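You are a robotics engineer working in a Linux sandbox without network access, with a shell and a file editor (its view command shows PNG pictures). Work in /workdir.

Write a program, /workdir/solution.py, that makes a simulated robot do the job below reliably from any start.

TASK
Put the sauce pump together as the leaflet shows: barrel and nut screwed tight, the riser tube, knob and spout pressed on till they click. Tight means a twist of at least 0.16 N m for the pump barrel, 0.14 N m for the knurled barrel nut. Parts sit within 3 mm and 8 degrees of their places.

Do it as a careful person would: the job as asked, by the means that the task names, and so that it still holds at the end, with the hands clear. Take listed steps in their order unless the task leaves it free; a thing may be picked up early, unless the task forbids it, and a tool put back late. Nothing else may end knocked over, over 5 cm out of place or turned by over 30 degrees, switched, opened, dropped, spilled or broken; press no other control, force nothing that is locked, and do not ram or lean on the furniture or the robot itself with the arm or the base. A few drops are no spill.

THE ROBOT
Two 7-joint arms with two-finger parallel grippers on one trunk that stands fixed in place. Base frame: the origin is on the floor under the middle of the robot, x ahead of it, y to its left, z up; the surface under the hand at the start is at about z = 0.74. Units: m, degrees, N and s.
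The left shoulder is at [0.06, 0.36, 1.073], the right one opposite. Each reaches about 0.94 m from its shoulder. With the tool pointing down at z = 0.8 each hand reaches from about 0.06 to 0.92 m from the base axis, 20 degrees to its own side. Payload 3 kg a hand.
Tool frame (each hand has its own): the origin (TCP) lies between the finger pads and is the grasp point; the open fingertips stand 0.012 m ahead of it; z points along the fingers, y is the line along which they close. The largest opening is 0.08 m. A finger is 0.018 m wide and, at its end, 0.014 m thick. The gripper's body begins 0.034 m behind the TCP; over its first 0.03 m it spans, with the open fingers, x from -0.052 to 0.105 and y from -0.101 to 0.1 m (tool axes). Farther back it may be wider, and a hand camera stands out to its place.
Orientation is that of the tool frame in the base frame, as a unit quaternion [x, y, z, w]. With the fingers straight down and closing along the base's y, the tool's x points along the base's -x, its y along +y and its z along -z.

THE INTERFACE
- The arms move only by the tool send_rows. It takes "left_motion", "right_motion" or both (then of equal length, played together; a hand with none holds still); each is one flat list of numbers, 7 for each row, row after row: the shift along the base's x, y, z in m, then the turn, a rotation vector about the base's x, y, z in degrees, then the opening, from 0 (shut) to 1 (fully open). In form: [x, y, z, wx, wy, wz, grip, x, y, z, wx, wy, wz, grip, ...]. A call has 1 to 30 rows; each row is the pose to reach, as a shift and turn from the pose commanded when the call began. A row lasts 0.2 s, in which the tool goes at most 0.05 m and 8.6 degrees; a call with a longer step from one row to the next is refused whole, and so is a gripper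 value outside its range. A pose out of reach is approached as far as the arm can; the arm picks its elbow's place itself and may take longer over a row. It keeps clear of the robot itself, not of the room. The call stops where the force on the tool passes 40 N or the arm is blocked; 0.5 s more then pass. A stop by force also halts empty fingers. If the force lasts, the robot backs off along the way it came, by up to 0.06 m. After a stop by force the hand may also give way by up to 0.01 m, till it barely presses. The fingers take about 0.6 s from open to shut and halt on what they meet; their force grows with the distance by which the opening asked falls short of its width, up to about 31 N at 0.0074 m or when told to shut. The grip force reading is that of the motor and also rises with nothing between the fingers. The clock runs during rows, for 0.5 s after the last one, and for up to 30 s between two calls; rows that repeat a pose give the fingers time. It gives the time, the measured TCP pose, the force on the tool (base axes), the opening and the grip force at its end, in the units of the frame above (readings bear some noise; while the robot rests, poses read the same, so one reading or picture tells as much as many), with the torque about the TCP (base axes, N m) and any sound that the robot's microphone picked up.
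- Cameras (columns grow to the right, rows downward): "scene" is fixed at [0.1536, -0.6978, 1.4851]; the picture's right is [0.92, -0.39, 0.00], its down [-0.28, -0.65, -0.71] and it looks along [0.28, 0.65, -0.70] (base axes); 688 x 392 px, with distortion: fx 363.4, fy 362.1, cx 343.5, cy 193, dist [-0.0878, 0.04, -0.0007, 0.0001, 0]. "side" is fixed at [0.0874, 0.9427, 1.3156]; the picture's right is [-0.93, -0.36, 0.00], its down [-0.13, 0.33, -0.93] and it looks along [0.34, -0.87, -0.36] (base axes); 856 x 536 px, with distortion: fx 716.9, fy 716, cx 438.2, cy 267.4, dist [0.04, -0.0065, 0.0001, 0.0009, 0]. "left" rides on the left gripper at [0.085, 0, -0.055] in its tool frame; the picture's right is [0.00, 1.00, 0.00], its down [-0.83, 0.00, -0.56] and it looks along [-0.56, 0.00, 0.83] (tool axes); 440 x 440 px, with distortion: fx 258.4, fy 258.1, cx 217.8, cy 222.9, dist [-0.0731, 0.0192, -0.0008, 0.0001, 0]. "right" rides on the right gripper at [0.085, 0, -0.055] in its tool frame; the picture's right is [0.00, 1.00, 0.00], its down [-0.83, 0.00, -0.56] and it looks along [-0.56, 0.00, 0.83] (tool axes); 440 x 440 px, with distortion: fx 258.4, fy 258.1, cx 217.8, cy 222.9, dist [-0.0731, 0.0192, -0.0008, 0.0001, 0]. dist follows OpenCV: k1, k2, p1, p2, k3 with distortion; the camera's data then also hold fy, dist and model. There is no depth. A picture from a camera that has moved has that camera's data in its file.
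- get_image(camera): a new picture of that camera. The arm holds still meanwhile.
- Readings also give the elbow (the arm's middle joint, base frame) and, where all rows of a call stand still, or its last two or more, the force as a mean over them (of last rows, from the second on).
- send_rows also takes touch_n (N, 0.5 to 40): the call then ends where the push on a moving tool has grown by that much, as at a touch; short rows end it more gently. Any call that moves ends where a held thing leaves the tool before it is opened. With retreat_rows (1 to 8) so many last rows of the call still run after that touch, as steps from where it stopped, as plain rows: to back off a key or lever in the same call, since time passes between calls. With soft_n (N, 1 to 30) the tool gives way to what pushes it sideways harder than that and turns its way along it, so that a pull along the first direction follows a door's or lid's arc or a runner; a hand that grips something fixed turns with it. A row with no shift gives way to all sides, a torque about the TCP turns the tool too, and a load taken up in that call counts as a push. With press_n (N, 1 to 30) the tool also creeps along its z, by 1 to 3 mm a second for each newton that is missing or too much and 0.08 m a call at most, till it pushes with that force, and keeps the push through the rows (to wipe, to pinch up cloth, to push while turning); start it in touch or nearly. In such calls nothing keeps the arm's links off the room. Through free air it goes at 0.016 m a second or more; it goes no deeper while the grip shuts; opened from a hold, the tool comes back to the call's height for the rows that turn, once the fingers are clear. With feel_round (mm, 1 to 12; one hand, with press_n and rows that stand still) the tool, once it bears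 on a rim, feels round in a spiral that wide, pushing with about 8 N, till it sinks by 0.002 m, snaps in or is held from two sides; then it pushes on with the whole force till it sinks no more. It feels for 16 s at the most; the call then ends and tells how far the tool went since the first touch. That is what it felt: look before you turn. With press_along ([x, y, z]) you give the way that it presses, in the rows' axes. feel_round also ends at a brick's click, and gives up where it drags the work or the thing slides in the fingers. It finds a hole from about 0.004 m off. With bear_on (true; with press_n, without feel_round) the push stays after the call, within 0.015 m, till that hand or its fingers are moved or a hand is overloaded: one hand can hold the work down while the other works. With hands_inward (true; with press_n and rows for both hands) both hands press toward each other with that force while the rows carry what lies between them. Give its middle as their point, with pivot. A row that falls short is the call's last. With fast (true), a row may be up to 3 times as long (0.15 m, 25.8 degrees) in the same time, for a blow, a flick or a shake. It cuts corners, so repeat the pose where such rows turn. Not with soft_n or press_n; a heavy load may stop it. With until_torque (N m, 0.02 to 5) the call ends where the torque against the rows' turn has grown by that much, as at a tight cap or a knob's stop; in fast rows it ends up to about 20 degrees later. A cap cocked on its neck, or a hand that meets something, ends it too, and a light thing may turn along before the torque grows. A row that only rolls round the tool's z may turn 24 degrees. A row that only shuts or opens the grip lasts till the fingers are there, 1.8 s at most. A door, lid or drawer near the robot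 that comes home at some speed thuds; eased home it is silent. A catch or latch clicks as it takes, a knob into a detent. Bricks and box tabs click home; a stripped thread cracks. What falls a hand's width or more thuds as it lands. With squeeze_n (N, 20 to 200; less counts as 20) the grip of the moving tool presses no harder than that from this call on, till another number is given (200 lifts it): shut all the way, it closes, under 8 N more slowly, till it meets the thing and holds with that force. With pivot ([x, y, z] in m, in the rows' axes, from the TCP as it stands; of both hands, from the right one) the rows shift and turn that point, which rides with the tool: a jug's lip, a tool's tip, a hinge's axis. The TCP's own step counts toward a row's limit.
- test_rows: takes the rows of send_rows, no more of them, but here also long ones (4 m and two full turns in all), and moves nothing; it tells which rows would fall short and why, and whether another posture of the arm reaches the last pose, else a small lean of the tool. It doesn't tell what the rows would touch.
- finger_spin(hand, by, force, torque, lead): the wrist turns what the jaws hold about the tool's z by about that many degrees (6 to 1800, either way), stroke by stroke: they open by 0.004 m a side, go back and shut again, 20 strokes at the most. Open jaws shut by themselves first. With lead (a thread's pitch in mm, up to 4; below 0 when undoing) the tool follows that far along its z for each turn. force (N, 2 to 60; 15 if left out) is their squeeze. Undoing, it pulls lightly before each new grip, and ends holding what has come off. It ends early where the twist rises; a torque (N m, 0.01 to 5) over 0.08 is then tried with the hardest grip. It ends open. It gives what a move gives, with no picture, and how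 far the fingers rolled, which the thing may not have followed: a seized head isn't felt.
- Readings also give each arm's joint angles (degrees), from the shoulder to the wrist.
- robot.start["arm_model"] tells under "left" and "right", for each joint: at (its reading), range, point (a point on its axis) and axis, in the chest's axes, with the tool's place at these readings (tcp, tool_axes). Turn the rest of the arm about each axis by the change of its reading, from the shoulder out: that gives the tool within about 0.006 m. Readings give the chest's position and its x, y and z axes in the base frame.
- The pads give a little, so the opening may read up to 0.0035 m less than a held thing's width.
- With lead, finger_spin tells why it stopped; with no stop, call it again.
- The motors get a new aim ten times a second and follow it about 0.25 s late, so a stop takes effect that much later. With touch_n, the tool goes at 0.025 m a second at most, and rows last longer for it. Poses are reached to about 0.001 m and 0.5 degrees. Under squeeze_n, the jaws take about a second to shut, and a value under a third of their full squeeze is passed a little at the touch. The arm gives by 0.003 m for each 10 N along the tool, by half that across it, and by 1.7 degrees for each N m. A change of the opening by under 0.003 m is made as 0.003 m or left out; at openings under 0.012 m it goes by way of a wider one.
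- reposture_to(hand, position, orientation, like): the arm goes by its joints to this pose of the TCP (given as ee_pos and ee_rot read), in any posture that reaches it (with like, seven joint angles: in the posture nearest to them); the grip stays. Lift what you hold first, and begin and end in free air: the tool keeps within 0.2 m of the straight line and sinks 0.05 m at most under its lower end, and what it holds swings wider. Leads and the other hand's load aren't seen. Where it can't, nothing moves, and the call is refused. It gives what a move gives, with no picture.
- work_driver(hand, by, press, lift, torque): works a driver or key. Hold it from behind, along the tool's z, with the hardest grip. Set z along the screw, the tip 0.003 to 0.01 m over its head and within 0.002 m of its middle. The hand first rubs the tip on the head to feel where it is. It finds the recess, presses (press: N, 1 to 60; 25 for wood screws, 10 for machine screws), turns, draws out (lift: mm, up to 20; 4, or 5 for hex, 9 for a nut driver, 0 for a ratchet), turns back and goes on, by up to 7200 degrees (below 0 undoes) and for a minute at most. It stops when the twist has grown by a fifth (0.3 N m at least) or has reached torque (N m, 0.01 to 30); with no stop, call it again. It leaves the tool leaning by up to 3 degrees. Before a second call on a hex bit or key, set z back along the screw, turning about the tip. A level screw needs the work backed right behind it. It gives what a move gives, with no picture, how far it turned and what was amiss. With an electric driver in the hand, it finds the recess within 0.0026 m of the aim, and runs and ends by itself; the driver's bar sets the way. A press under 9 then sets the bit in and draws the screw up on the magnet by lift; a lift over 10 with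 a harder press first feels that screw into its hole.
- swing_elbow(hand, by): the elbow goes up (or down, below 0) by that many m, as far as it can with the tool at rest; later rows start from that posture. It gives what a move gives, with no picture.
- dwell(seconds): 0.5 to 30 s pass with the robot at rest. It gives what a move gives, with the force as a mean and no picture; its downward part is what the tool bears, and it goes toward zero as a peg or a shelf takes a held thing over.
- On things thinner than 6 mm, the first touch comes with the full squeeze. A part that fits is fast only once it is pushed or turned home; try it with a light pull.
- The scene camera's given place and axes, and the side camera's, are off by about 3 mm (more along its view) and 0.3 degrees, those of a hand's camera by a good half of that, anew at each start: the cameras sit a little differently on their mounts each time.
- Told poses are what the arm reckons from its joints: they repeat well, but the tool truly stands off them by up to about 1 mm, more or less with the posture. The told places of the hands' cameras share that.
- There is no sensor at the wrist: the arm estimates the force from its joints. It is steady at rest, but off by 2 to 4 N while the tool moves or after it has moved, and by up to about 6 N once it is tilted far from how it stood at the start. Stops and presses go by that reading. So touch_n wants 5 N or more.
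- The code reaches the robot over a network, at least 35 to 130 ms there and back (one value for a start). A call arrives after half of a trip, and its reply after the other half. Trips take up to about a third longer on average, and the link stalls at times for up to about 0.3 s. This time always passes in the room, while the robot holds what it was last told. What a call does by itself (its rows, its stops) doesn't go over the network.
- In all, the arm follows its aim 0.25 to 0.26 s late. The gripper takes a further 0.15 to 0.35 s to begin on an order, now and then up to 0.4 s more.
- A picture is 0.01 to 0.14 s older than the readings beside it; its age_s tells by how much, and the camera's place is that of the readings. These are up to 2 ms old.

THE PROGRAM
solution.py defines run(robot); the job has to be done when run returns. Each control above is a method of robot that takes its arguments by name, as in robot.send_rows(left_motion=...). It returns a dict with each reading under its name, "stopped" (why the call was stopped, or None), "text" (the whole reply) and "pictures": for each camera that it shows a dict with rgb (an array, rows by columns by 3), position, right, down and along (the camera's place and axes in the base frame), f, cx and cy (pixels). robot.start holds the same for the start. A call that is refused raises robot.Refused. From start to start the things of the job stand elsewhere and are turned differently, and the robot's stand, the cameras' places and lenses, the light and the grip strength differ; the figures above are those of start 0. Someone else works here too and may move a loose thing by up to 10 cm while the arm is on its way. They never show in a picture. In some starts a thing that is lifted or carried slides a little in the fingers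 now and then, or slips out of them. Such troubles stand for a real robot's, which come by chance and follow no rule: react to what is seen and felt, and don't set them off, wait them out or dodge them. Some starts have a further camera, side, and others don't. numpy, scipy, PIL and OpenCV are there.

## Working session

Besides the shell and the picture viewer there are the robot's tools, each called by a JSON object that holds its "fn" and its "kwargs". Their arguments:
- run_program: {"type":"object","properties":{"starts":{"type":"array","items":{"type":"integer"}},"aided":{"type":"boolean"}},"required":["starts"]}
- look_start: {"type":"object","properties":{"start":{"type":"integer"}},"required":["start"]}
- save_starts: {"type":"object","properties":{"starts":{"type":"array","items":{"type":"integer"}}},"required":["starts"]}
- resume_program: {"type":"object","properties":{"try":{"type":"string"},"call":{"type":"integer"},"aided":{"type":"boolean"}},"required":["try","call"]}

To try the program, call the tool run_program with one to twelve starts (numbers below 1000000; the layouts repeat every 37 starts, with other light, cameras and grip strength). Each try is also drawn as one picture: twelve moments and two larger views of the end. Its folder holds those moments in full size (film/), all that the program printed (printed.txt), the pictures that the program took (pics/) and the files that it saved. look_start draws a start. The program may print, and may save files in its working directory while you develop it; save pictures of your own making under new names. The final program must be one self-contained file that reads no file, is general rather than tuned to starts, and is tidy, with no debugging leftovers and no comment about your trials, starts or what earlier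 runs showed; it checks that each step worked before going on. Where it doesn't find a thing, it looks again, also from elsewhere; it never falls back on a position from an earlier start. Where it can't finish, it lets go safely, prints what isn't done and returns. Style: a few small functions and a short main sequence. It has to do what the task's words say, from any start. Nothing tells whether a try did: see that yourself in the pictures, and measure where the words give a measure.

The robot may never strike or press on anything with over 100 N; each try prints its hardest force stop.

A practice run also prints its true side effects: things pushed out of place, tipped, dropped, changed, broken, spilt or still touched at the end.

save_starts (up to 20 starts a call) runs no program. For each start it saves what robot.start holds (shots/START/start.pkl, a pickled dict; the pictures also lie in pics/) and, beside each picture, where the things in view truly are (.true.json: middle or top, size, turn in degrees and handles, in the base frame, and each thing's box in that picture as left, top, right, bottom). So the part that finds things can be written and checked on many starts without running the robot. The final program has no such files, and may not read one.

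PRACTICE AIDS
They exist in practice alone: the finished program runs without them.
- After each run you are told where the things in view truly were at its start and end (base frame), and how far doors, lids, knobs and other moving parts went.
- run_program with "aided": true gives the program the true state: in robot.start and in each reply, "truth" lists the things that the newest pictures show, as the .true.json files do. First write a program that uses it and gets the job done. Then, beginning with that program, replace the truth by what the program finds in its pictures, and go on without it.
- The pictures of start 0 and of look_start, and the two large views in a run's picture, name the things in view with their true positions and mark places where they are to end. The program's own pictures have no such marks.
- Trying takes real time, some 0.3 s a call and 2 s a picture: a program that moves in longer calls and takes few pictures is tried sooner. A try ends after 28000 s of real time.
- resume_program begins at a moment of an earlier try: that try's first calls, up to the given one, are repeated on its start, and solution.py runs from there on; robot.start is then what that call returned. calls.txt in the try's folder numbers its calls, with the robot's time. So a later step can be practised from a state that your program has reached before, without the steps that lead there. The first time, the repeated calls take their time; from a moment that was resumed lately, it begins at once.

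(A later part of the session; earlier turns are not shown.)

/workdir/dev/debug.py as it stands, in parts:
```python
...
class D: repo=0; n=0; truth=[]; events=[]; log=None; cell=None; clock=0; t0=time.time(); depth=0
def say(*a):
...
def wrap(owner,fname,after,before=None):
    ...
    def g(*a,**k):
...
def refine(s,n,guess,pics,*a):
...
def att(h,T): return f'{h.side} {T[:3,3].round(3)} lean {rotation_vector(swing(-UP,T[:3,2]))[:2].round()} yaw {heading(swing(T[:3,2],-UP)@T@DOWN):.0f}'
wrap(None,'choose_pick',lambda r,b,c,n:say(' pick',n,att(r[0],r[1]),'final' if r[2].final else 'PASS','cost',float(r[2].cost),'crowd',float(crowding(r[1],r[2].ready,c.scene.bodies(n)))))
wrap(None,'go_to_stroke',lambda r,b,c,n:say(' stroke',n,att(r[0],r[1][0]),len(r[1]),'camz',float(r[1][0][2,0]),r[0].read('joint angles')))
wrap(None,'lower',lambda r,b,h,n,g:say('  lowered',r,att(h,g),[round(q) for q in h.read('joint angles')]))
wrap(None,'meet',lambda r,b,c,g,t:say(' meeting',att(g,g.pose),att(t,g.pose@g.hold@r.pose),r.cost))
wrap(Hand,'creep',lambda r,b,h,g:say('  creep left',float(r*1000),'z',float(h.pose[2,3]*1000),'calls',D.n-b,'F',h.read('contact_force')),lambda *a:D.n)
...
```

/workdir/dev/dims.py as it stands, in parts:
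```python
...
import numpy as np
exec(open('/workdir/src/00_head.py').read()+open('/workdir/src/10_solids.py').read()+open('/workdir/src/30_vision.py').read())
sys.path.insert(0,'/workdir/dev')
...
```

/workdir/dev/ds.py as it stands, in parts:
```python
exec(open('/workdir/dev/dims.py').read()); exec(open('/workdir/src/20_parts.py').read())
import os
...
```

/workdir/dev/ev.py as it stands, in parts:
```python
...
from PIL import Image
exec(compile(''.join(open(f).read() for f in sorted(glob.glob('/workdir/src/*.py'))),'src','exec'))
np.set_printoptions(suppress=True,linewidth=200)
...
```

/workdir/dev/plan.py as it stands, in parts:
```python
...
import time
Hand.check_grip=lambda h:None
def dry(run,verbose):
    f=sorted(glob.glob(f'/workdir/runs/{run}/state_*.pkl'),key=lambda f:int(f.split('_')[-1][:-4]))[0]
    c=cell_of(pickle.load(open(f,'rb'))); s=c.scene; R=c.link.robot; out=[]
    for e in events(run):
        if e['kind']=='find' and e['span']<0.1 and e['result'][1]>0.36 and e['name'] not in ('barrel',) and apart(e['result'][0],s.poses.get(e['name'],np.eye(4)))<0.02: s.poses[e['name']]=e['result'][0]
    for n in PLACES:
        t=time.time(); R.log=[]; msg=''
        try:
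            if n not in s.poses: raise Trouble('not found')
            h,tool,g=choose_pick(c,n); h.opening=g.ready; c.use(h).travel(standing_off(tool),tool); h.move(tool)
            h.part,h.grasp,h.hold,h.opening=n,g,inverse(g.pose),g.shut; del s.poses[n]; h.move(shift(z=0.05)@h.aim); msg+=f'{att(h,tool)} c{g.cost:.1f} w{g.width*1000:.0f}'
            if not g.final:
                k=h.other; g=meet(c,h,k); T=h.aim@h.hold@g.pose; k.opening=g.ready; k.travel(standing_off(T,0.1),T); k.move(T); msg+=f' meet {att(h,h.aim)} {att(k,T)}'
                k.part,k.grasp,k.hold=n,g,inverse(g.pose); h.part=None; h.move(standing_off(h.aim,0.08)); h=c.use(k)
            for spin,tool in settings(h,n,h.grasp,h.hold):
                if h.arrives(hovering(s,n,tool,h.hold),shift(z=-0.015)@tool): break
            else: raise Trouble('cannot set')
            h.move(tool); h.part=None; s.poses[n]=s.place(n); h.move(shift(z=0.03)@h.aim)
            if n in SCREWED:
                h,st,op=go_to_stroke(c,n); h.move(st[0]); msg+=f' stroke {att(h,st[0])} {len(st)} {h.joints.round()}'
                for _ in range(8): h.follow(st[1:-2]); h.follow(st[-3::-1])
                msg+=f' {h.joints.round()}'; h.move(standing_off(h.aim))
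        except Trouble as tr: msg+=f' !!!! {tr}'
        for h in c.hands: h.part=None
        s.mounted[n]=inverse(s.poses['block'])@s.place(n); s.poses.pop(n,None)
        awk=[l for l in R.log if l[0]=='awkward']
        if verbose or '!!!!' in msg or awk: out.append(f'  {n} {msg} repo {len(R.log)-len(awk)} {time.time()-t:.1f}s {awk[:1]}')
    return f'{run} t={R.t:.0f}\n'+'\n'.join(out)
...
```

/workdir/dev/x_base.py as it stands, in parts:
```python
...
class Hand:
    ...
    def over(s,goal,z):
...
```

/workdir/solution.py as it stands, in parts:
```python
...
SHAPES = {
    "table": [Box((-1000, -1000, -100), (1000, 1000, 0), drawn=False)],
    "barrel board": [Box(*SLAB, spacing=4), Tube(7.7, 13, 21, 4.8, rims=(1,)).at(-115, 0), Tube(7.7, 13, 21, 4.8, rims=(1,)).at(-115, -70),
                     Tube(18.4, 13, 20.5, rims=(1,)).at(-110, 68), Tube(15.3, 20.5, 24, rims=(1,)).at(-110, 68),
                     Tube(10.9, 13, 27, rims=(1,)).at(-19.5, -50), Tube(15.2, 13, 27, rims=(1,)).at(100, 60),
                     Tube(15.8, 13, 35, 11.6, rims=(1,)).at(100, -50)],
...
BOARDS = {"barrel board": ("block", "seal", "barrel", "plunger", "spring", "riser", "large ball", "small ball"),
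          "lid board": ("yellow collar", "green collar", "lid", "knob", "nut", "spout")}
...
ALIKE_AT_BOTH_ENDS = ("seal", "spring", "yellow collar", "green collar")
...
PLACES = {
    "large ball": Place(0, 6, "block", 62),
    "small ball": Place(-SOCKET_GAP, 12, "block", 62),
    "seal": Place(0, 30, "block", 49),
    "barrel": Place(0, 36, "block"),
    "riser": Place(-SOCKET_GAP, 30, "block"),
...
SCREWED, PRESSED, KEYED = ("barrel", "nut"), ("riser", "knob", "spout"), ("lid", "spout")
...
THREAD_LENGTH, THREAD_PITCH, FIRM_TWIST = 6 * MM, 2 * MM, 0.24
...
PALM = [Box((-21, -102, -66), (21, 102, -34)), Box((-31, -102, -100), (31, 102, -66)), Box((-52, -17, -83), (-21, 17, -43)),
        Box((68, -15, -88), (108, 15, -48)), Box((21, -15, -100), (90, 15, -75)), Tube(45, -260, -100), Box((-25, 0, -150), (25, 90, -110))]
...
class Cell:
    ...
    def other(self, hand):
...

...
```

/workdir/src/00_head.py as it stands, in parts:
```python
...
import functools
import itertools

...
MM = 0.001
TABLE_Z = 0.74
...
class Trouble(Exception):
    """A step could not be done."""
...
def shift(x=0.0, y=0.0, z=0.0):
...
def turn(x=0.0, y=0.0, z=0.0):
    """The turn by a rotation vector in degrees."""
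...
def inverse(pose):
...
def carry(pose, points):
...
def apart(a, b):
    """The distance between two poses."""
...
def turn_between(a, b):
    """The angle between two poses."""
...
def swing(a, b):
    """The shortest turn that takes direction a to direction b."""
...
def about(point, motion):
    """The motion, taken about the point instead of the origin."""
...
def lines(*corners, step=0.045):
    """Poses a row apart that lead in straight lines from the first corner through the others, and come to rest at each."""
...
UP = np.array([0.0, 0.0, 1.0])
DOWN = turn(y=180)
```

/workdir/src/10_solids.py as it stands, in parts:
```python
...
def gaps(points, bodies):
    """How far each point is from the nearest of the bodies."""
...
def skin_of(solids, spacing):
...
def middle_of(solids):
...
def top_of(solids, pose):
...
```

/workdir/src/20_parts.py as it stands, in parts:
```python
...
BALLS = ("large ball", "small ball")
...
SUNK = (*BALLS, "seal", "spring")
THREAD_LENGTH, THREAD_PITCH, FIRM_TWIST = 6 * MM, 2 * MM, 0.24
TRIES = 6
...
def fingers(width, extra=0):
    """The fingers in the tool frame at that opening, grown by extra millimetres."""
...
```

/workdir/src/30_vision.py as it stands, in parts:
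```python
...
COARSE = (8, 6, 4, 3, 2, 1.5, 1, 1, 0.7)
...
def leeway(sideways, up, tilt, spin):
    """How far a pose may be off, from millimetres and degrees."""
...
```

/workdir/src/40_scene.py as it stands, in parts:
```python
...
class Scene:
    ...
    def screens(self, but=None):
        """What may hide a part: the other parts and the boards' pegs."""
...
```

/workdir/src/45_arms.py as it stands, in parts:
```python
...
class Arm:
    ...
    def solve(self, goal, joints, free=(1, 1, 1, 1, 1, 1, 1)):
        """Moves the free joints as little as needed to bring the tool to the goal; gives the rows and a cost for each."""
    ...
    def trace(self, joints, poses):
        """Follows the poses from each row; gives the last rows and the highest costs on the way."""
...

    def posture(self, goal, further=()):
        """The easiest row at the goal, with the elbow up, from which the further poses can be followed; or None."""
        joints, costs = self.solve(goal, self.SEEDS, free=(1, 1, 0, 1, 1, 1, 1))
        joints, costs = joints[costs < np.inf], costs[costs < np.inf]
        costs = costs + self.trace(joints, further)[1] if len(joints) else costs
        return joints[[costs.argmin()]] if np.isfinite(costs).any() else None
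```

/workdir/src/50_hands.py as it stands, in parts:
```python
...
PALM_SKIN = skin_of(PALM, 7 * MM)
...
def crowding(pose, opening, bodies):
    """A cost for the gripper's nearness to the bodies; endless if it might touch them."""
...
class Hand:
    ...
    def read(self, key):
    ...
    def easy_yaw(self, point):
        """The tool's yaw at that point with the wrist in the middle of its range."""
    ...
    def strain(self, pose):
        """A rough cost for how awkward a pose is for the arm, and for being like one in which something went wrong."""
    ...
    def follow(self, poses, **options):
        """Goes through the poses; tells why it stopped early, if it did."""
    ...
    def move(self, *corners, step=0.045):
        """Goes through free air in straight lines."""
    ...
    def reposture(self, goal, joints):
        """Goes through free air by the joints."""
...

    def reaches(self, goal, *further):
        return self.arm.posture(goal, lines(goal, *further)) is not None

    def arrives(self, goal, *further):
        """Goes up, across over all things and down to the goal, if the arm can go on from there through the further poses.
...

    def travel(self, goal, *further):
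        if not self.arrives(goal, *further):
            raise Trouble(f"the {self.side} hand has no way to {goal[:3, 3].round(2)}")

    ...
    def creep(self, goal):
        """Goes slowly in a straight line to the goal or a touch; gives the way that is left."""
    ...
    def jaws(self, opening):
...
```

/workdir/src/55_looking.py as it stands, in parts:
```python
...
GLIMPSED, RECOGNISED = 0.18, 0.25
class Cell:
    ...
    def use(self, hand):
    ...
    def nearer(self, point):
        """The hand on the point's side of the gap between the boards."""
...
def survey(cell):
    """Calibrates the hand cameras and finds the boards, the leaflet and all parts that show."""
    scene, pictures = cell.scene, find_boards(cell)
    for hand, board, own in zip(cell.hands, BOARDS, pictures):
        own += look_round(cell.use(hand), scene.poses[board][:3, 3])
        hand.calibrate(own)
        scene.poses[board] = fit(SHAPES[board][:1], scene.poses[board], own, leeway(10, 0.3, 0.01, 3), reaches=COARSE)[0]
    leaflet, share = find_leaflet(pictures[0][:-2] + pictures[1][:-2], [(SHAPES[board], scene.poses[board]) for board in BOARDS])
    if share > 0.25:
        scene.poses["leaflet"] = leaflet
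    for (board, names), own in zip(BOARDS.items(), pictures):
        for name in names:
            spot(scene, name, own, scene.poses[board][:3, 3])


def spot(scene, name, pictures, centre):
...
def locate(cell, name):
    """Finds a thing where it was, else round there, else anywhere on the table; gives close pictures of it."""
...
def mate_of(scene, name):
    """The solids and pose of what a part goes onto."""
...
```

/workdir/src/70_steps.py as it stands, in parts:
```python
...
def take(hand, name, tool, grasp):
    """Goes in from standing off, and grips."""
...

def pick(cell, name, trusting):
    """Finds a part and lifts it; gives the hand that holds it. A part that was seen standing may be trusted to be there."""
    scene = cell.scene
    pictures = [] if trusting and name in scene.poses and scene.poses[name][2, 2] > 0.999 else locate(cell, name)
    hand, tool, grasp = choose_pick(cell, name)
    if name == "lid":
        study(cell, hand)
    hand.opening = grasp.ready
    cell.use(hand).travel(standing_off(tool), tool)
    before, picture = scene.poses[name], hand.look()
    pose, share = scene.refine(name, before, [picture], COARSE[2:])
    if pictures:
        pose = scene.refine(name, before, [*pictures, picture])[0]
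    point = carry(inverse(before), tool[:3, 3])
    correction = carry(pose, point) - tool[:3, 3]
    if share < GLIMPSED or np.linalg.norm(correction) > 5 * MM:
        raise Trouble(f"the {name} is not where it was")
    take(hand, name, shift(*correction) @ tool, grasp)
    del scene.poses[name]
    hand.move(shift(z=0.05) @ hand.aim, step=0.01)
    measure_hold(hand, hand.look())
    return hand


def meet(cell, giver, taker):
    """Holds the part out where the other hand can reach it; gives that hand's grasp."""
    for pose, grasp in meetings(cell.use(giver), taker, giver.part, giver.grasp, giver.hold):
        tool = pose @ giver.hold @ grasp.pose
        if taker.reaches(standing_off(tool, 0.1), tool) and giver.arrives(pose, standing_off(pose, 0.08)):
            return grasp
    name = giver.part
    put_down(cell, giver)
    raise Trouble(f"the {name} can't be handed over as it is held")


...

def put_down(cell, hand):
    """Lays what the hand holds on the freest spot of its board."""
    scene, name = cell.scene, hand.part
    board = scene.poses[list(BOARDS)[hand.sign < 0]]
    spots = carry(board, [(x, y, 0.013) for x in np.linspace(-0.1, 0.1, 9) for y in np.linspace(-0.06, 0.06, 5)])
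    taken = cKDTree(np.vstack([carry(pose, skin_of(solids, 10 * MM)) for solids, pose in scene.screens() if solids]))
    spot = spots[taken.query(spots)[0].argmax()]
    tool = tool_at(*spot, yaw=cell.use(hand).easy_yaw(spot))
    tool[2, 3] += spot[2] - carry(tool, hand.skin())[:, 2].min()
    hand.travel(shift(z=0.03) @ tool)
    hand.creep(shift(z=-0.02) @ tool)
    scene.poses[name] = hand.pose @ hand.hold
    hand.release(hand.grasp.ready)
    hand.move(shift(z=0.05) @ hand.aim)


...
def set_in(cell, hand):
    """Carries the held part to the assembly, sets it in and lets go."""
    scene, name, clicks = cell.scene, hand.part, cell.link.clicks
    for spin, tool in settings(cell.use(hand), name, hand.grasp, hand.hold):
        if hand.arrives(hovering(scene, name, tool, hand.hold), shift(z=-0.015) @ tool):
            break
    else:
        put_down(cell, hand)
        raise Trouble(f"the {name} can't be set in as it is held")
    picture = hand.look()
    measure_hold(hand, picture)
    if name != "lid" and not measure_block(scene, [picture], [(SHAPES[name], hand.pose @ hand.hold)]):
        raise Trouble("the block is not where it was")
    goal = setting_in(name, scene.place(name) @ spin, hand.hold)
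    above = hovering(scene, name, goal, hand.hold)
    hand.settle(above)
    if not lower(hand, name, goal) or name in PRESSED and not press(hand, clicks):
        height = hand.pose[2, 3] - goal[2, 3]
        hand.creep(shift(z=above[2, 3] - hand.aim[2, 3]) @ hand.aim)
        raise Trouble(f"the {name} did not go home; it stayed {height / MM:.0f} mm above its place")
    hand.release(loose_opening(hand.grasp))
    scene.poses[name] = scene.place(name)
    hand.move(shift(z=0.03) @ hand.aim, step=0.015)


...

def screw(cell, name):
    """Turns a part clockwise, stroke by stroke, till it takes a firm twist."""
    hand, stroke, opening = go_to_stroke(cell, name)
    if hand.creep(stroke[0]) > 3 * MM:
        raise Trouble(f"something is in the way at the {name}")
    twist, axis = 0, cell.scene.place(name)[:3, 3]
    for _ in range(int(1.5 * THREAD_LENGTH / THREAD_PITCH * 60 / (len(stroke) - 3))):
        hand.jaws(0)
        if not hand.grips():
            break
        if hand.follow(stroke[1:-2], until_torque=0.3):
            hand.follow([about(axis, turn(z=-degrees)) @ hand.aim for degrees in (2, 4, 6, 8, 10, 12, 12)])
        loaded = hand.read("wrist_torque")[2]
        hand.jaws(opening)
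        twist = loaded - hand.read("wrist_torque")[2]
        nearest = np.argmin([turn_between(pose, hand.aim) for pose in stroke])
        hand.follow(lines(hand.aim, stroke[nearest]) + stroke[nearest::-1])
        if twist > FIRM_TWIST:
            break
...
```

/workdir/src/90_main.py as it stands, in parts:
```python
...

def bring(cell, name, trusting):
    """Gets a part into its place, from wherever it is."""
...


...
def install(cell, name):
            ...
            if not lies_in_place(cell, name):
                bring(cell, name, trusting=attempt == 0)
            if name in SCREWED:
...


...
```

```bash
cd /workdir; cat > src/60_grasps.py <<'E'


# ---------------------------------------------------------------- choosing grasps
# A handle is a round stretch of a part that the jaws can close on (or open into). The tool may spin round it, be pitched
# from along it to across it, stand back from it, and roll to pinch it by its faces. Only a final grasp, from the part's
# top end, can set it in; the others serve to hand it over or to get it out of a tight spot.

Handle = collections.namedtuple("Handle", "frame width pitches backs spins inside rolls cost", defaults=(None, None, (0,), 0))
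Grasp = collections.namedtuple("Grasp", "pose frame width ready shut final cost")
ALONG, ACROSS = (0, 15, -15), (90, -90, 72, -72, 108, -108)
ANYHOW = (*ALONG, 30, -30, 42, -42, 54, -54, *ACROSS, 150, -150, 180)
STANDOFF = 0.04


def up_by(millimetres, y=0):
    return shift(0, y * MM, millimetres * MM)


def along_shank(heights, width, backs, frame=np.eye(4)):
    """Handles for taking a long part across, the first being the best."""
    return [Handle(frame @ up_by(z), width, ACROSS, backs, cost=0.4 * index) for index, z in enumerate(heights)]


HANDLES = {
    "large ball": [Handle(up_by(11), 22, (0,), (8,))],
    "small ball": [Handle(up_by(8), 16, (0,), (8,))],
    "seal": [Handle(up_by(5), 3, (0,), (12,), inside=(0, 7))],
    "barrel": [Handle(up_by(81), 40, ALONG, (7.5,)), *along_shank((35, 20, 50), 40, (0, 4))],
    "riser": [Handle(up_by(112), 22, ALONG, (0,)), *along_shank((55, 42, 30, 63, 18, 93, 105), 22, (1, 4, 7.5)),
              Handle(up_by(77.75), 3.5, (90,), (23.3,), rolls=(90, -90), cost=5)],
    "lid": [Handle(up_by(8, -29), 70.5, (0,), (8,), (90, 270), (60, 80))],
    "spring": [Handle(up_by(44), 31.5, ALONG, (6,)), *along_shank((15, 27), 31.5, (0, 4))],
    "plunger": [Handle(up_by(85), 13.6, ALONG, (3,)), *along_shank((45, 30, 60, 80), 13.6, (2, 5, 8))],
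    "nut": [Handle(up_by(9), 49.6, ANYHOW, (7, 9))],
    "yellow collar": [Handle(up_by(6), 29.4, ANYHOW, (8.5, 10.5))],
    "green collar": [Handle(up_by(6), 29.4, ANYHOW, (8.5, 10.5))],
    "knob": [Handle(up_by(9), 37.5, ANYHOW, (8, 10))],
    "spout": [Handle(up_by(18), 23.6, ALONG, (7,), (0, 180, 12, -12, 168, 192)),
              *along_shank((50, 40, 30), 11.2, (4, 6.5, 9), up_by(20.1) @ shift(x=-11 * MM) @ turn(y=-82)),
              Handle(up_by(4), 23.6, ACROSS, (3, 7), (90, 270, 70, 250, 110, 290), cost=4)],
}


def grasps_of(name, pose):
    """All grasps of a part that lies in that pose, in the part's frame."""
    for handle in HANDLES[name]:
        spins = handle.spins or np.degrees(np.arctan2(*(pose @ handle.frame)[2, 1::-1])) + np.arange(0, 360, 15)
        openings = [handle.inside] if handle.inside else [(handle.width + room, 0) for room in (16, 7)]
        for spin, pitch, roll in itertools.product(spins, handle.pitches, handle.rolls):
            frame, final = handle.frame @ turn(z=spin), abs(pitch) < 60
            tool, cost = frame @ turn(y=-pitch) @ DOWN @ turn(z=roll), handle.cost + (abs(pitch) / 10 if final else 7 + abs(abs(pitch) - 90) / 40)
            for back, (ready, shut) in itertools.product(handle.backs, openings):
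                tight = (back - handle.backs[0]) / 3 + 1.5 * (ready < openings[0][0])
                yield Grasp(tool @ up_by(-back), frame, handle.width * MM, ready * MM, shut * MM, final, cost + tight)


def loose_opening(grasp):
    """The opening that lets the part go."""
    return grasp.ready if grasp.shut else grasp.width + 6 * MM


def standing_off(tool, distance=STANDOFF):
    return tool @ shift(z=-distance)


def cheapest(options, count, extra=lambda *option: 0):
    """The cheapest of the options (cost, hand, tool pose, ...), leaving out those much like a cheaper one.
    An extra cost is worked out only for those that come into question."""
    queue, taken = sorted((option[0], index, False) for index, option in enumerate(options)), []
    while queue and queue[0][0] < np.inf and len(taken) < count:
        cost, index, complete = heapq.heappop(queue)
        hand, tool, *rest = options[index][1:]
        if any(hand is other and apart(tool, like) < 8 * MM and turn_between(tool, like) < 12 for other, like in taken):
            continue
        if complete:
            taken.append((hand, tool))
            yield hand, tool, *rest
        else:
            heapq.heappush(queue, (cost + extra(hand, tool, *rest), index, True))


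def setting_in(name, place, hold):
    """The tool's pose at the end of setting a part in, before any turning."""
    tool = shift(z=THREAD_LENGTH * (name in SCREWED)) @ place @ inverse(hold)
    return shift(z=max(0, place[2, 3] + (PLACES[name].lowest - PLACES[name].z) * MM - tool[2, 3])) @ tool


def hovering(scene, name, tool, hold):
    """That pose raised till the part is just over its mate."""
    return shift(z=top_of(*mate_of(scene, name)) + 12 * MM - (tool @ hold)[2, 3]) @ tool


def settings(hand, name, grasp, hold):
    """The tool's poses with which the hand may set the part in, each with the part's turn about its own axis, the easiest first."""
    scene, options = hand.scene, []
    for spin in [turn(z=spin) for spin in range(0, 1 if name in KEYED else 360, 15)]:
        tool = setting_in(name, scene.place(name) @ spin, hold)
        options.append((hand.strain(tool), hand, tool, spin))
    opening, bodies = max(loose_opening(grasp), grasp.width), scene.bodies(name)
    for _, tool, spin in cheapest(options, 12, lambda _, tool, spin: crowding(tool, opening, bodies)):
        if hand.reaches(hovering(scene, name, tool, hold), tool):
            yield tool, spin


def meetings(giver, name, held, hold):
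    """The giver's poses and the taker's grasps for handing a part over, the easiest first."""
    taker, giving, options = giver.other, [(PALM + fingers(held.ready), np.eye(4))], []
    for grasp in grasps_of(name, hold):
        taken = hold @ grasp.pose
        cost = grasp.cost + crowding(taken, grasp.ready, giving) if grasp.cost < 1.6 else np.inf
        if cost == np.inf or name in KEYED and not any(settings(taker, name, grasp, inverse(grasp.pose))):
            continue
        for slew, spin in itertools.product((0, 30, -30), range(0, 360, 20)):
            toward = carry(turn(z=slew), (0, -giver.sign, 0))
            pose = turn(*toward * spin) @ swing(UP - taken[:3, 2], toward)
            if max(pose[2, 2], (pose @ taken)[2, 2]) < 0.1:
                lowest = min(carry(tool, PALM_SKIN[::10])[:, 2].min() for tool in (pose, pose @ taken))
                pose = shift(0.58, 0, giver.scene.level() - min(lowest, -0.08)) @ pose
                askew = sum(abs(tool[0, 2] - 0.15) for tool in (pose, pose @ taken))
                options.append((cost + giver.strain(pose) + taker.strain(pose @ taken) + 2 * askew, taker, pose @ taken, pose, grasp))
    for _, tool, pose, grasp in cheapest(options, 30):
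        if giver.reaches(pose, standing_off(pose, 0.08)) and taker.reaches(standing_off(tool, 0.1), tool):
            yield pose, grasp


def choose_pick(cell, name):
    """The hand, tool pose and grasp for picking a part up; if possible so that it can then be set in or handed over."""
    scene, options, makeshifts = cell.scene, [], []
    found, bodies = scene.poses[name], scene.bodies(name)
    for pose in [found] + [found @ about(middle_of(SHAPES[name]), DOWN)] * (name in ALIKE_AT_BOTH_ENDS):
        for grasp in grasps_of(name, pose):
            tool = pose @ grasp.pose
            if tool[2, 2] < -0.64:
                options += [(grasp.cost + hand.strain(tool) + 4 * (hand is not cell.nearer(tool[:3, 3])), hand, tool, grasp) for hand in cell.hands]
    for hand, tool, grasp in cheapest(options, 40, lambda _, tool, grasp: crowding(tool, grasp.ready, bodies)):
        if crowding(standing_off(tool), grasp.ready, bodies) < np.inf and hand.reaches(standing_off(tool), tool, shift(z=0.05) @ tool):
            if any((settings if grasp.final else meetings)(hand, name, grasp, inverse(grasp.pose))):
                return hand, tool, grasp
            makeshifts.append((hand, tool, grasp))
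    if not makeshifts:
        raise Trouble(f"there is no way to grasp the {name}")
    return makeshifts[0]


def go_to_stroke(cell, name):
    """Brings a hand to the longest stroke that turns a screwed part clockwise; gives it, the tool poses and the opening for the way back."""
    handle, place = HANDLES[name][0], shift(z=THREAD_LENGTH / 2) @ cell.scene.place(name)
    grips = [up_by(91) @ DOWN] if name == "barrel" else [up_by(15) @ turn(y=pitch) @ DOWN @ up_by(-6) for pitch in (44, -44)]
    opening, bodies = (handle.width + 9) * MM, cell.scene.bodies(name)
    rounds = [(hand, [place @ turn(z=-spin) @ grip for spin in range(0, 360, 6)]) for hand in cell.hands for grip in grips]
    costs = [[crowding(tool, opening, bodies) + hand.strain(tool) + 0.5 * (hand is not cell.active) for tool in tools] for hand, tools in rounds]
    for count in (36, 24, 18, 12)[name != "barrel":]:
        options = []
        for ((hand, tools), cost), first in itertools.product(zip(rounds, costs), range(0, 60, 2)):
            arc = np.arange(first, first + count) % 60
            stroke = [shift(z=-THREAD_PITCH * step / 60) @ tools[index] for step, index in enumerate(arc)]
            options.append((np.take(cost, arc).mean(), hand, stroke[0], stroke))
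        for hand, _, stroke in cheapest(options, 12):
            way = standing_off(stroke[0]), *(stroke + stroke[::-1]) * 3
            if hand.reaches(*way):
                cell.use(hand).opening = opening
                hand.travel(*way)
                return hand, stroke, opening
    raise Trouble(f"there is no way to turn the {name}")
E
python3 - <<'E'
def sub(f,*pairs):
    p='/workdir/src/'+f; s=open(p).read()
    for a,b in pairs:
        assert s.count(a)==1,(f,a,s.count(a)); s=s.replace(a,b)
    open(p,'w').write(s)
sub('00_head.py',('import itertools','import heapq\nimport itertools'))
s=open('/workdir/src/70_steps.py').read()
sub('70_steps.py',
(s[s.index('def pick('):s.index('    hand, tool, grasp = choose_pick')],'''def pick(cell, name):
    """Finds a part and lifts it; gives the hand that holds it."""
    scene, pictures = cell.scene, locate(cell, name)
'''),
('''    pose, share = scene.refine(name, before, [picture], COARSE[2:])
    if pictures:
        pose = scene.refine(name, before, [*pictures, picture])[0]
    point = carry(inverse(before), tool[:3, 3])
    correction = carry(pose, point) - tool[:3, 3]
    if share < GLIMPSED or np.linalg.norm(correction) > 5 * MM:
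''','''    pose = scene.refine(name, before, [*pictures, picture])[0]
    correction = carry(pose @ inverse(before), tool[:3, 3]) - tool[:3, 3]
    if scene.refine(name, pose, [picture])[1] < GLIMPSED or np.linalg.norm(correction) > 5 * MM:
'''),
(s[s.index('def meet('):s.index('    name = giver.part\n    put_down')],'''def meet(cell, giver):
    """Holds the part out where the other hand can reach it; gives that hand's grasp."""
    for pose, grasp in meetings(cell.use(giver), giver.part, giver.grasp, giver.hold):
        if giver.arrives(pose, standing_off(pose, 0.08)):
            return grasp
'''),('meet(cell, giver, taker)','meet(cell, giver)'),
(s[s.index('def put_down('):s.index('    scene.poses[name] = hand.pose @ hand.hold')],'''def put_down(cell, hand):
    """Stands or lays what the hand holds on the freest spot of its board."""
    scene, name, skin = cell.scene, cell.use(hand).part, hand.skin()
    axis = (DOWN @ hand.hold @ hand.grasp.frame)[:3, 2]
    level = swing(axis, axis * (1, 1, 0) if abs(axis[2]) < 0.5 else axis * UP) @ DOWN
    level[2, 3] = 13 * MM - carry(level, skin)[:, 2].min()
    spots = carry(scene.poses[list(BOARDS)[hand.sign < 0]], list(itertools.product(np.linspace(-0.09, 0.06, 6), np.linspace(-0.06, 0.06, 5), [0])))
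    taken = cKDTree(np.vstack([carry(pose, skin_of(solids, 10 * MM)) for solids, pose in scene.screens() if solids]))
    tool = max((shift(*spot) @ turn(z=hand.easy_yaw(spot) + roll) @ level for spot in spots for roll in (0, 45, -45, 90, -90)),
               key=lambda tool: taken.query(carry(tool, skin[::3]))[0].min())
    hand.travel(shift(z=0.03) @ tool, tool)
    hand.creep(shift(z=-0.02) @ tool)
'''),
('for spin, tool in settings','for tool, spin in settings'),
(s[s.index('def screw('):],'''def turn_once(hand, stroke, opening, axis):
    """Grips, turns along the stroke and comes back open; gives the twist that the part took at the end."""
    hand.jaws(0)
    gripped = hand.grips()
    if gripped and hand.follow(stroke[1:-2], until_torque=0.3):
        hand.follow([about(axis, turn(z=-degrees)) @ hand.aim for degrees in (2, 4, 6, 8, 10, 12, 12)])
    loaded = hand.read("wrist_torque")[2]
    hand.jaws(opening)
    twist = loaded - hand.read("wrist_torque")[2]
    nearest = np.argmin([turn_between(pose, hand.aim) for pose in stroke])
    hand.follow(lines(hand.aim, stroke[nearest]) + stroke[nearest::-1])
    return twist * gripped


def screw(cell, name):
    """Turns a part clockwise, stroke by stroke, till it takes a firm twist. An arm that drifts toward its limits begins anew."""
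    degrees_left, twist = 1.6 * 360 * THREAD_LENGTH / THREAD_PITCH, 0
    while twist < FIRM_TWIST and degrees_left > 0:
        hand, stroke, opening = go_to_stroke(cell, name)
        if hand.creep(stroke[0]) > 3 * MM:
            raise Trouble(f"something is in the way at the {name}")
        while twist < FIRM_TWIST and degrees_left > 0:
            twist = turn_once(hand, stroke, opening, cell.scene.place(name)[:3, 3])
            degrees_left -= 6 * (len(stroke) - 3)
            if hand.arm.trace(hand.joints, stroke + stroke[::-1])[1][0] == np.inf:
                break
        hand.move(standing_off(hand.aim))
    if twist < FIRM_TWIST:
        raise Trouble(f"the {name} did not get tight")
'''))
sub('90_main.py',('def bring(cell, name, trusting)','def bring(cell, name)'),('pick(cell, name, trusting)','pick(cell, name)'),('bring(cell, name, trusting=attempt == 0)','bring(cell, name)'))
sub('55_looking.py',('own, leeway(10, 0.3, 0.01, 3)','own, leeway(10, 0.01, 0.01, 3)'))
p='/workdir/dev/plan.py'; s=open(p).read()
s=s.replace('meet(c,h,k)','meet(c,h)').replace('for spin,tool in settings','for tool,spin in settings').replace("for _ in range(8): h.follow","for _ in range(3): h.follow")
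s=s.replace("if verbose or '!!!!' in msg or awk:","if verbose or '!!!!' in msg or awk or n in ('riser','spout','nut') and VERB:").replace("Hand.check_grip","VERB=sys.argv[1]=='m'\nHand.check_grip").replace(" {awk[:1]}"," {[(a[1][0],a[2].astype(int).tolist(),a[3]) for a in awk[:1]]}")
open(p,'w').write(s)
p='/workdir/dev/debug.py'; s=open(p).read()
s=s.replace("lambda r,b,c,g,t:say(' meeting',att(g,g.pose),att(t,","lambda r,b,c,g:say(' meeting',att(g,g.pose),att(g.other,")
open(p,'w').write(s)
E
time python3 dev/plan.py m 025_start{0,1,2} 027_start{3,4,5,6,7,8,10,11,12,28} | cut -c1-210
```

```text
025_start0 t=264
  riser l [0.66 0.02 0.86] lean [ 0. -0.] c0.0 w22 repo 0 0.6s []
  nut r [ 0.55 -0.31  0.77] lean [-0.  0.] c0.7 w50 stroke r [ 0.46 -0.14  0.88] lean [-17. -40.] 24 [[ 37.   6.  -1. 148. -90.  36. -40.]] [[ 38.   6.  -3. 148. -90.  36. -40.]] repo 2 5.2s []
  spout r [ 0.4  -0.42  0.77] lean [ 0. -7.] c8.7 w11 meet r [0.58 0.   1.05] lean [ 45. -13.] l [0.64 0.02 1.07] lean [-45. -13.] repo 0 3.2s [('r', [-10, -27, 1, 170, 3, 30, -14], 0)]
025_start1 t=290
  riser l [0.66 0.01 0.86] lean [-0. -0.] c0.0 w22 repo 0 0.6s []
  nut r [ 0.55 -0.31  0.77] lean [0. 0.] c0.7 w50 stroke r [ 0.54 -0.12  0.87] lean [-13. -42.] 24 [[ 19.  14.  11. 136. -98.  32. -46.]] [[ 21.  14.   9. 136. -98.  32. -46.]] repo 2 5.5s []
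  spout r [ 0.5  -0.46  0.77] lean [4. 2.] c9.1 w11 !!!! the spout can't be handed over as it is held repo 0 6.1s []
025_start2 t=268
  riser l [0.64 0.22 0.87] lean [-0. -0.] c0.0 w22 repo 0 0.6s []
  nut r [ 0.55 -0.11  0.77] lean [-0. -0.] c0.7 w50 stroke l [0.54 0.07 0.88] lean [-24. -37.] 24 [[ 63.  22. -27. 126. 152.  11.  36.]] [[ 53.  20. -18. 125. 158.   9.  28.]] repo 2 9.9s []
  spout r [ 0.4  -0.25  0.77] lean [ -9. -18.] c7.5 w11 meet r [0.58 0.   1.05] lean [ 26. -13.] l [0.63 0.03 1.06] lean [-26. -13.] repo 2 5.6s [('r', [86, -62, -65, 165, -79, 73, -206], 0)]
027_start3 t=284
  riser l [0.71 0.17 0.77] lean [ 2. -3.] c9.2 w22 meet l [0.58 0.   1.  ] lean [-44.  15.] r [ 0.55 -0.04  1.03] lean [ 35. -30.] repo 2 5.4s []
  nut r [ 0.63 -0.16  0.77] lean [0. 0.] c0.7 w50 stroke l [0.6  0.02 0.88] lean [ -3. -44.] 24 [[ 76.  42. -30. 112.  95. -14. -45.]] [[ 84.  46. -40. 113.  98.  -8. -44.]] repo 1 5.3s []
  yellow collar r [ 0.5  -0.21  0.77] lean [-0.  0.] c0.7 w29 repo 1 2.4s [('l', [57, 24, -9, 107, 119, -31, -85], 0)]
  spout r [ 0.63 -0.37  0.76] lean [0. 2.] c8.7 w11 meet r [0.58 0.   1.14] lean [86. -2.] l [0.59 0.01 1.08] lean [-86.  -2.] repo 1 5.3s []
027_start4 t=281
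  riser l [0.8  0.13 0.79] lean [-20. -25.] c12.0 w4 meet l [0.58 0.   1.  ] lean [-45.  -0.] r [ 0.58 -0.04  1.  ] lean [45. -0.] repo 3 3.9s []
  nut r [ 0.62 -0.21  0.77] lean [0. 0.] c0.7 w50 stroke l [ 0.63 -0.04  0.88] lean [ -6. -44.] 24 [[ 59.  47. -13.  90. 117. -22. -80.]] [[ 86.  53. -45. 109.  74.  -1. -18.]] repo 1 21.0s [('l', [55, 35, -6, 
  yellow collar r [ 0.49 -0.28  0.76] lean [  0. -28.] c2.2 w29 repo 3 2.7s [('r', [131, 14, -125, 135, -162, -27, -186], 0)]
  spout r [ 0.53 -0.38  0.77] lean [16. -3.] c7.8 w11 meet r [0.58 0.   1.05] lean [ 41. -14.] l [0.64 0.01 1.07] lean [-41. -14.] repo 1 2.3s []
027_start5 t=267
  riser l [0.79 0.11 0.79] lean [  0. -15.] c12.0 w4 meet l [0.58 0.   1.  ] lean [-53. -14.] r [ 0.58 -0.04  1.01] lean [ 53. -14.] repo 2 3.8s []
  nut r [ 0.65 -0.21  0.77] lean [0. 0.] c0.7 w50 stroke r [ 0.6  -0.03  0.88] lean [ 15. -41.] 24 [[  34.   28.   -8.  111. -138.    4.  -34.]] [[ 82.  52. -64. 125. -50. -33. -96.]] repo 0 5.3s [('r', [90, 62
  spout r [ 0.68 -0.43  0.76] lean [ 0. -6.] c12.3 w24 meet r [0.58 0.   1.05] lean [ 45. -12.] l [0.58 0.02 1.06] lean [-45. -12.] repo 1 4.2s []
027_start6 t=269
  riser l [0.76 0.11 0.86] lean [-0. -0.] c0.0 w22 repo 1 0.6s []
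  nut r [ 0.66 -0.21  0.77] lean [ 0. -0.] c0.7 w50 stroke l [ 0.63 -0.03  0.88] lean [ -7. -43.] 24 [[ 55.  45.  -8.  95. 104. -22. -71.]] [[ 54.  45.  -7.  95. 102. -22. -70.]] repo 1 11.0s [('l', [47, 33, 2,
  yellow collar r [ 0.47 -0.26  0.75] lean [-0.  0.] c0.7 w29 repo 1 3.5s [('l', [47, 33, 3, 96, 114, -30, -88], 0)]
  spout r [ 0.5  -0.41  0.76] lean [ 6. -5.] c7.0 w11 meet r [0.58 0.   1.05] lean [ 46. -13.] l [0.64 0.01 1.08] lean [-46. -13.] repo 0 1.5s []
027_start7 t=274
  riser l [0.7  0.06 0.79] lean [-3. -2.] c12.0 w4 meet l [0.58 0.   1.  ] lean [-53. -14.] r [ 0.58 -0.04  1.01] lean [ 53. -14.] repo 2 4.4s []
  nut r [ 0.55 -0.26  0.77] lean [ 0. -0.] c0.7 w50 stroke r [ 0.51 -0.09  0.88] lean [ -8. -43.] 24 [[ 45.  12. -11. 138. -99.  27. -44.]] [[ 48.  13. -15. 138. -99.  27. -44.]] repo 1 6.0s []
  green collar r [ 0.37 -0.38  0.75] lean [-0.  0.] c0.7 w29 repo 2 2.9s [('r', [26, -21, -38, 171, -27, 29, 19], 0)]
  spout r [ 0.43 -0.44  0.77] lean [1. 0.] c8.7 w11 meet r [0.58 0.   1.05] lean [ 43. -14.] l [0.64 0.02 1.07] lean [-43. -14.] repo 2 2.4s []
027_start8 t=288
  riser l [0.69 0.17 0.78] lean [  1. -15.] c12.0 w4 meet l [0.58 0.   1.  ] lean [-53. -14.] r [ 0.58 -0.04  1.01] lean [ 53. -14.] repo 3 4.0s []
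  plunger l [0.33 0.35 0.83] lean [ 2. 15.] c1.5 w14 repo 0 0.6s [('l', [3, -13, 1, 170, -2, 37, -3], 0)]
  nut r [ 0.47 -0.16  0.77] lean [15. -0.] c2.2 w50 stroke r [0.49 0.01 0.88] lean [ -4. -44.] 24 [[ 62.  19. -19. 130. -87.  27. -49.]] [[ 67.  20. -24. 130. -86.  25. -50.]] repo 0 8.5s []
  knob r [ 0.34 -0.15  0.76] lean [ -2. -34.] c0.7 w38 repo 2 1.6s [('r', [45, -28, -6, 174, -75, 26, -70], 4)]
  spout r [ 0.5  -0.39  0.76] lean [ 2. -3.] c7.8 w11 meet r [0.58 0.   1.05] lean [45. -2.] l [0.64 0.01 1.06] lean [-45.  -2.] repo 2 1.7s []
027_start10 t=289
  riser l [0.75 0.13 0.79] lean [-20.  -1.] c12.0 w4 meet l [0.58 0.   1.  ] lean [-53. -14.] r [ 0.58 -0.04  1.01] lean [ 53. -14.] repo 2 3.8s []
  nut r [ 0.55 -0.22  0.77] lean [0. 0.] c0.7 w50 stroke r [ 0.55 -0.03  0.88] lean [  6. -44.] 24 [[  31.   21.    2.  126. -112.   19.  -48.]] [[  36.   21.   -4.  125. -112.   18.  -47.]] repo 0 6.4s []
  spout r [ 0.58 -0.45  0.76] lean [-1. -4.] c12.3 w24 meet r [0.58 0.   1.05] lean [ 45. -12.] l [0.58 0.02 1.06] lean [-45. -12.] repo 0 5.1s []
027_start11 t=282
  riser l [0.84 0.02 0.77] lean [  2. -30.] c12.0 w4 meet l [0.58 0.   1.  ] lean [-45.  -0.] r [ 0.58 -0.04  1.  ] lean [45. -0.] repo 2 3.4s []
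  nut r [ 0.65 -0.31  0.77] lean [ 0. -0.] c0.7 w50 stroke r [ 0.58 -0.13  0.88] lean [-16. -41.] 24 [[ 39.  19. -13. 130. -89.  28. -50.]] [[ 43.  19. -17. 130. -88.  27. -50.]] repo 0 5.3s []
  spout r [ 0.65 -0.51  0.76] lean [ 0. -0.] c8.2 w11 meet r [0.58 0.   1.05] lean [62.  2.] l [0.63 0.01 1.04] lean [-62.   2.] repo 1 2.2s []
027_start12 t=272
  riser l [0.79 0.11 0.78] lean [-11. -11.] c12.0 w4 meet l [0.58 0.   1.  ] lean [-45.  -0.] r [ 0.58 -0.04  1.  ] lean [45. -0.] repo 2 3.5s []
  nut r [ 0.58 -0.22  0.77] lean [0. 0.] c0.7 w50 stroke r [ 0.57 -0.02  0.88] lean [  6. -44.] 24 [[  49.   26.  -19.  119. -111.   11.  -46.]] [[  62.   29.  -34.  118. -112.    5.  -40.]] repo 0 6.2s []
  spout r [ 0.58 -0.43  0.76] lean [-12. -10.] c8.7 w11 meet r [0.58 0.   1.05] lean [41. -1.] l [0.64 0.02 1.06] lean [-41.  -1.] repo 0 5.1s []
027_start28 t=282
  riser l [0.65 0.21 0.86] lean [-0.  0.] c0.0 w22 repo 0 0.6s []
  nut r [ 0.52 -0.12  0.77] lean [0. 0.] c0.7 w50 stroke l [0.56 0.08 0.88] lean [-26. -35.] 24 [[  61.   23.  -27.  125.  142.   13. -136.]] [[  53.   22.  -20.  124.  144.   11. -141.]] repo 2 8.9s []
  spout r [ 0.61 -0.34  0.76] lean [3. 4.] c8.7 w11 meet r [0.58 0.   1.05] lean [44. -2.] l [0.64 0.02 1.06] lean [-44.  -2.] repo 2 4.1s []
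real	3m35.480s
user	6m35.551s
sys	0m0.370s
```

```bash
cd /workdir; cat > dev/sub.py <<'E'
def sub(f,*pairs):
    p='/workdir/src/'+f if '/' not in f else '/workdir/'+f; s=open(p).read()
    for a,b in pairs:
        if isinstance(a,tuple):
            i=s.index(a[0]); j=s.index(a[1],i) if a[1] else len(s); s=s[:i]+b+s[j:]
        else:
            assert s.count(a)==1,(f,a,s.count(a)); s=s.replace(a,b)
    open(p,'w').write(s)
E
python3 - <<'E'
exec(open('/workdir/dev/sub.py').read())
sub('45_arms.py',(('    def posture(',None),'''    def posture(self, goal, *further):
        """The easiest row at the goal from which the further poses can be followed, and its cost: endless if there is none."""
        joints, costs = self.solve(goal, self.SEEDS, free=(1, 1, 0, 1, 1, 1, 1))
        if costs.min() < np.inf:
            costs[costs < np.inf] += self.trace(joints[costs < np.inf], further)[1]
        return joints[[costs.argmin()]], costs.min()

    def lifted(self, pose, joints, height):
        """The pose raised toward that height as far as the arm goes with ease, and the row there."""
        for higher in lines(pose, shift(z=max(0, height - pose[2, 3])) @ pose, step=0.02):
            moved, costs = self.solve(higher, joints)
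            if costs[0] == np.inf and (self.solve(pose, joints)[1][0] < np.inf or abs(moved - joints).max() > 10):
                break
            pose, joints = higher, moved
        return pose, joints
'''))
sub('50_hands.py',(('    def reaches(','    def travel('),'''    def effort(self, goal, *further):
        return self.arm.posture(goal, *further)[1]

    def arrives(self, goal, *further):
        """Goes up, across over all things and down to the goal, if the arm can go on from there through the further poses.
        It crosses in a straight line where that leaves the elbow well placed. Balls, which bounce, are carried low and slowly."""
        posture, effort = self.arm.posture(goal, *further)
        skin, bodies, ball = self.skin()[::3], self.scene.bodies() + self.other.bodies(), self.part in BALLS
        lowest = (TABLE_Z + 0.04 if ball else self.scene.level()) - min((skin @ pose[2, :3]).min() for pose in (self.aim, goal))
        for margin, height in itertools.product((20 * MM, 5 * MM), lowest + np.arange(0, 0.2, 0.02)) if effort < np.inf else ():
            (first, start), (last, end) = self.arm.lifted(self.aim, self.joints, height), self.arm.lifted(goal, posture, height)
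            reached, costs = self.arm.trace(start, lines(first, last))
            straight = costs[0] < np.inf and abs(reached - end).max() < 20
            crossing = [first, *lines(first, last)] if straight else self.arm.tools(np.linspace(start[0], end[0], 20))
            if gaps(np.vstack([carry(pose, skin) for pose in crossing]), bodies).min() > margin:
                if not straight:
                    self.move(first)
                    self.reposture(last, end[0])
                self.move(*[first, last] * bool(straight), goal, step=0.012 if ball else 0.045)
                return True
        return False

'''))
sub('60_grasps.py',
(('    for _, tool, spin in cheapest','def meetings'),'''    return cheapest(options, 12, lambda _, tool, spin: crowding(tool, opening, bodies) + hand.effort(hovering(scene, name, tool, hold), tool) / 2)


'''),
('"""The tool\'s poses with which the hand may set the part in, each with the part\'s turn about its own axis, the easiest first."""','"""The ways to set the part in, the easiest first: the hand, the tool\'s pose and the part\'s turn about its own axis."""'),
('if giver.reaches(pose, standing_off(pose, 0.08)) and taker.reaches(standing_off(tool, 0.1), tool):','if giver.effort(pose, standing_off(pose, 0.08)) + taker.effort(standing_off(tool, 0.1), tool) < np.inf:'),
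('''        if crowding(standing_off(tool), grasp.ready, bodies) < np.inf and hand.reaches(standing_off(tool), tool, shift(z=0.05) @ tool):''',
 '''        if crowding(standing_off(tool), grasp.ready, bodies) + hand.effort(standing_off(tool), tool, shift(z=0.1) @ tool) < np.inf:'''),
(('def go_to_stroke',None),'''def strokes_ahead(stroke):
    """The poses that try out a stroke: from standing off, and twice forth and back."""
    return standing_off(stroke[0]), *(stroke[::3] + stroke[::-3]) * 2


def choose_stroke(cell, name, opening):
    """A hand and the tool poses of a long and easy stroke that turns a screwed part clockwise."""
    place, bodies, options = shift(z=THREAD_LENGTH / 2) @ cell.scene.place(name), cell.scene.bodies(name), []
    grips = [up_by(91) @ DOWN] if name == "barrel" else [up_by(15) @ turn(y=pitch) @ DOWN @ up_by(-6) for pitch in (44, -44)]
    for hand, grip in itertools.product(cell.hands, grips):
        tools = [place @ turn(z=-STROKE_STEP * index) @ grip for index in range(360 // STROKE_STEP)]
        costs = [crowding(tool, opening, bodies) + hand.strain(tool) for tool in tools]
        for count, first in itertools.product((36, 24, 18, 12), range(0, len(tools), 3)):
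            arc = np.arange(first, first + count) % len(tools)
            stroke = [shift(z=-THREAD_PITCH * step / len(tools)) @ tools[index] for step, index in enumerate(arc)]
            options.append((np.take(costs, arc).mean() + 60 / count, hand, stroke[0], stroke))
    for hand, _, stroke in cheapest(options, 1, lambda hand, _, stroke: hand.effort(*strokes_ahead(stroke))):
        return hand, stroke
    raise Trouble(f"there is no way to turn the {name}")
'''))
sub('20_parts.py',('THREAD_LENGTH, THREAD_PITCH, FIRM_TWIST = 6 * MM, 2 * MM, 0.24','THREAD_LENGTH, THREAD_PITCH, STROKE_STEP, FIRM_TWIST = 6 * MM, 2 * MM, 6, 0.24'))
sub('70_steps.py',('for tool, spin in settings','for _, tool, spin in settings'),('shift(z=-0.015) @ tool):','tool):'),
('''        hand, stroke, opening = go_to_stroke(cell, name)
''','''        hand, stroke = choose_stroke(cell, name, opening)
        cell.use(hand).opening = opening
        hand.travel(*strokes_ahead(stroke))
'''),('    degrees_left, twist = 1.6 * 360 * THREAD_LENGTH / THREAD_PITCH, 0','    degrees_left, twist, opening = 1.6 * 360 * THREAD_LENGTH / THREAD_PITCH, 0, (HANDLES[name][0].width + 9) * MM'),
('6 * (len(stroke) - 3)','STROKE_STEP * (len(stroke) - 3)'))
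sub('dev/plan.py',('for tool,spin in settings','for _,tool,spin in settings'),('shift(z=-0.015)@tool','tool'),("h,st,op=go_to_stroke(c,n);","h,st=choose_stroke(c,n,(HANDLES[n][0].width+9)*MM); c.use(h).travel(*strokes_ahead(st));"),("n in ('riser','spout','nut')","n in ('barrel','nut')"),("msg+=f'{att(h,tool)} c{g.cost:.1f} w{g.width*1000:.0f}'","msg+='' if VERB and n in SCREWED else f'{att(h,tool)} c{g.cost:.1f} w{g.width*1000:.0f}'"))
sub('dev/debug.py',("wrap(None,'go_to_stroke',lambda r,b,c,n:","wrap(None,'choose_stroke',lambda r,b,c,n,o:"),("float(r[1][0][2,0]),r[0].read('joint angles')))","float(r[1][0][2,0]),r[0].arm.posture(*strokes_ahead(r[1]))[0].round()))"))
E
time python3 dev/plan.py m 025_start{0,2} 027_start{3,4,5,6,8,12} | cut -c1-210
```

```text
025_start0 t=272
  barrel  stroke r [ 0.47 -0.14  0.87] lean [0. 0.] 36 [[  46.    7.  -17.  145.    5.   28. -156.]] [[  46.    7.  -17.  145.    4.   28. -155.]] repo 0 4.9s []
  nut  stroke r [ 0.46 -0.14  0.88] lean [-25. -36.] 24 [[ 40.   8.  -2. 145. -77.  43. -40.]] [[ 42.   8.  -3. 145. -76.  43. -40.]] repo 2 6.0s []
025_start2 t=252
  barrel  stroke l [0.54 0.07 0.87] lean [0. 0.] 36 [[ 29.  20.   2. 124.  -1.  36.  52.]] [[ 30.  20.   1. 124.  -1.  36.  52.]] repo 0 9.8s []
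  nut  stroke r [0.54 0.07 0.88] lean [  2. -44.] 18 [[ 47.  27.  -4. 117. -89.  26. -59.]] [[ 49.  27.  -7. 117. -88.  25. -59.]] repo 0 9.2s []
027_start3 t=269
  barrel  stroke l [0.6  0.02 0.87] lean [ 0. -0.] 36 [[ 33.  31.  -1. 107.   1.  43.  58.]] [[ 33.  31.  -1. 107.   1.  43.  58.]] repo 0 10.3s []
  nut  stroke r [0.6  0.02 0.88] lean [  6. -44.] 18 [[  31.   29.    3.  114. -102.   19.  -60.]] [[  34.   29.   -1.  114. -101.   17.  -59.]] repo 0 11.1s []
027_start4 t=274
  barrel  stroke r [ 0.63 -0.04  0.87] lean [-0. -0.] 36 [[  31.   33.   -2.  103.    1.   44. -149.]] [[  31.   33.   -2.  103.    1.   44. -149.]] repo 0 10.6s []
  nut  stroke r [ 0.63 -0.04  0.88] lean [ -1. -44.] 18 [[ 38.  28. -10. 115. -95.  17. -58.]] [[ 42.  29. -15. 115. -93.  16. -58.]] repo 0 12.2s []
  yellow collar r [ 0.49 -0.28  0.76] lean [  4. -28.] c2.2 w29 repo 2 3.7s [('r', [48, 3, -31, 141, 161, -8, -131], 0)]
027_start5 t=278
  barrel  stroke r [ 0.61 -0.03  0.87] lean [-0. -0.] 36 [[  33.   30.   -2.  108.    2.   42. -152.]] [[  33.   30.   -2.  108.    2.   42. -152.]] repo 0 10.4s []
  nut  stroke r [ 0.6  -0.03  0.88] lean [  2. -44.] 24 [[  43.   26.  -14.  118. -101.   15.  -53.]] [[  52.   28.  -24.  117. -100.   11.  -52.]] repo 0 10.2s []
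027_start6 t=269
  barrel  stroke r [ 0.64 -0.03  0.87] lean [-0. -0.] 36 [[  30.   35.   -0.  100.    0.   46. -141.]] [[  30.   35.   -0.  100.    0.   46. -141.]] repo 0 10.0s []
  nut  stroke r [ 0.63 -0.03  0.88] lean [ -7. -43.] 18 [[ 37.  30.  -7. 113. -84.  25. -62.]] [[ 41.  30. -10. 113. -83.  23. -62.]] repo 0 9.9s []
027_start8 t=286
  barrel  stroke l [0.5  0.01 0.87] lean [-0.  0.] 36 [[ 57.  21. -17. 125.  10.  36.  56.]] [[ 57.  21. -17. 125.  10.  36.  56.]] repo 0 10.6s []
  plunger l [0.33 0.35 0.83] lean [ 2. 15.] c1.5 w14 repo 0 1.0s [('l', [3, -13, 1, 170, -2, 37, -3], 0)]
  nut  stroke r [0.49 0.01 0.88] lean [-22. -38.] 24 [[ 67.  23. -19. 125. -61.  43. -51.]] [[ 70.  23. -22. 125. -59.  41. -52.]] repo 0 9.9s []
027_start12 t=281
  barrel  stroke r [ 0.58 -0.02  0.87] lean [ 0. -0.] 36 [[  36.   28.   -3.  112.    2.   41. -156.]] [[  36.   28.   -2.  112.    2.   41. -156.]] repo 0 10.4s []
  nut  stroke r [ 0.57 -0.02  0.88] lean [ -7. -43.] 24 [[ 53.  25. -19. 122. -84.  23. -56.]] [[ 60.  26. -26. 122. -81.  21. -56.]] repo 0 8.7s []
real	3m3.387s
user	6m1.915s
sys	0m0.320s
```

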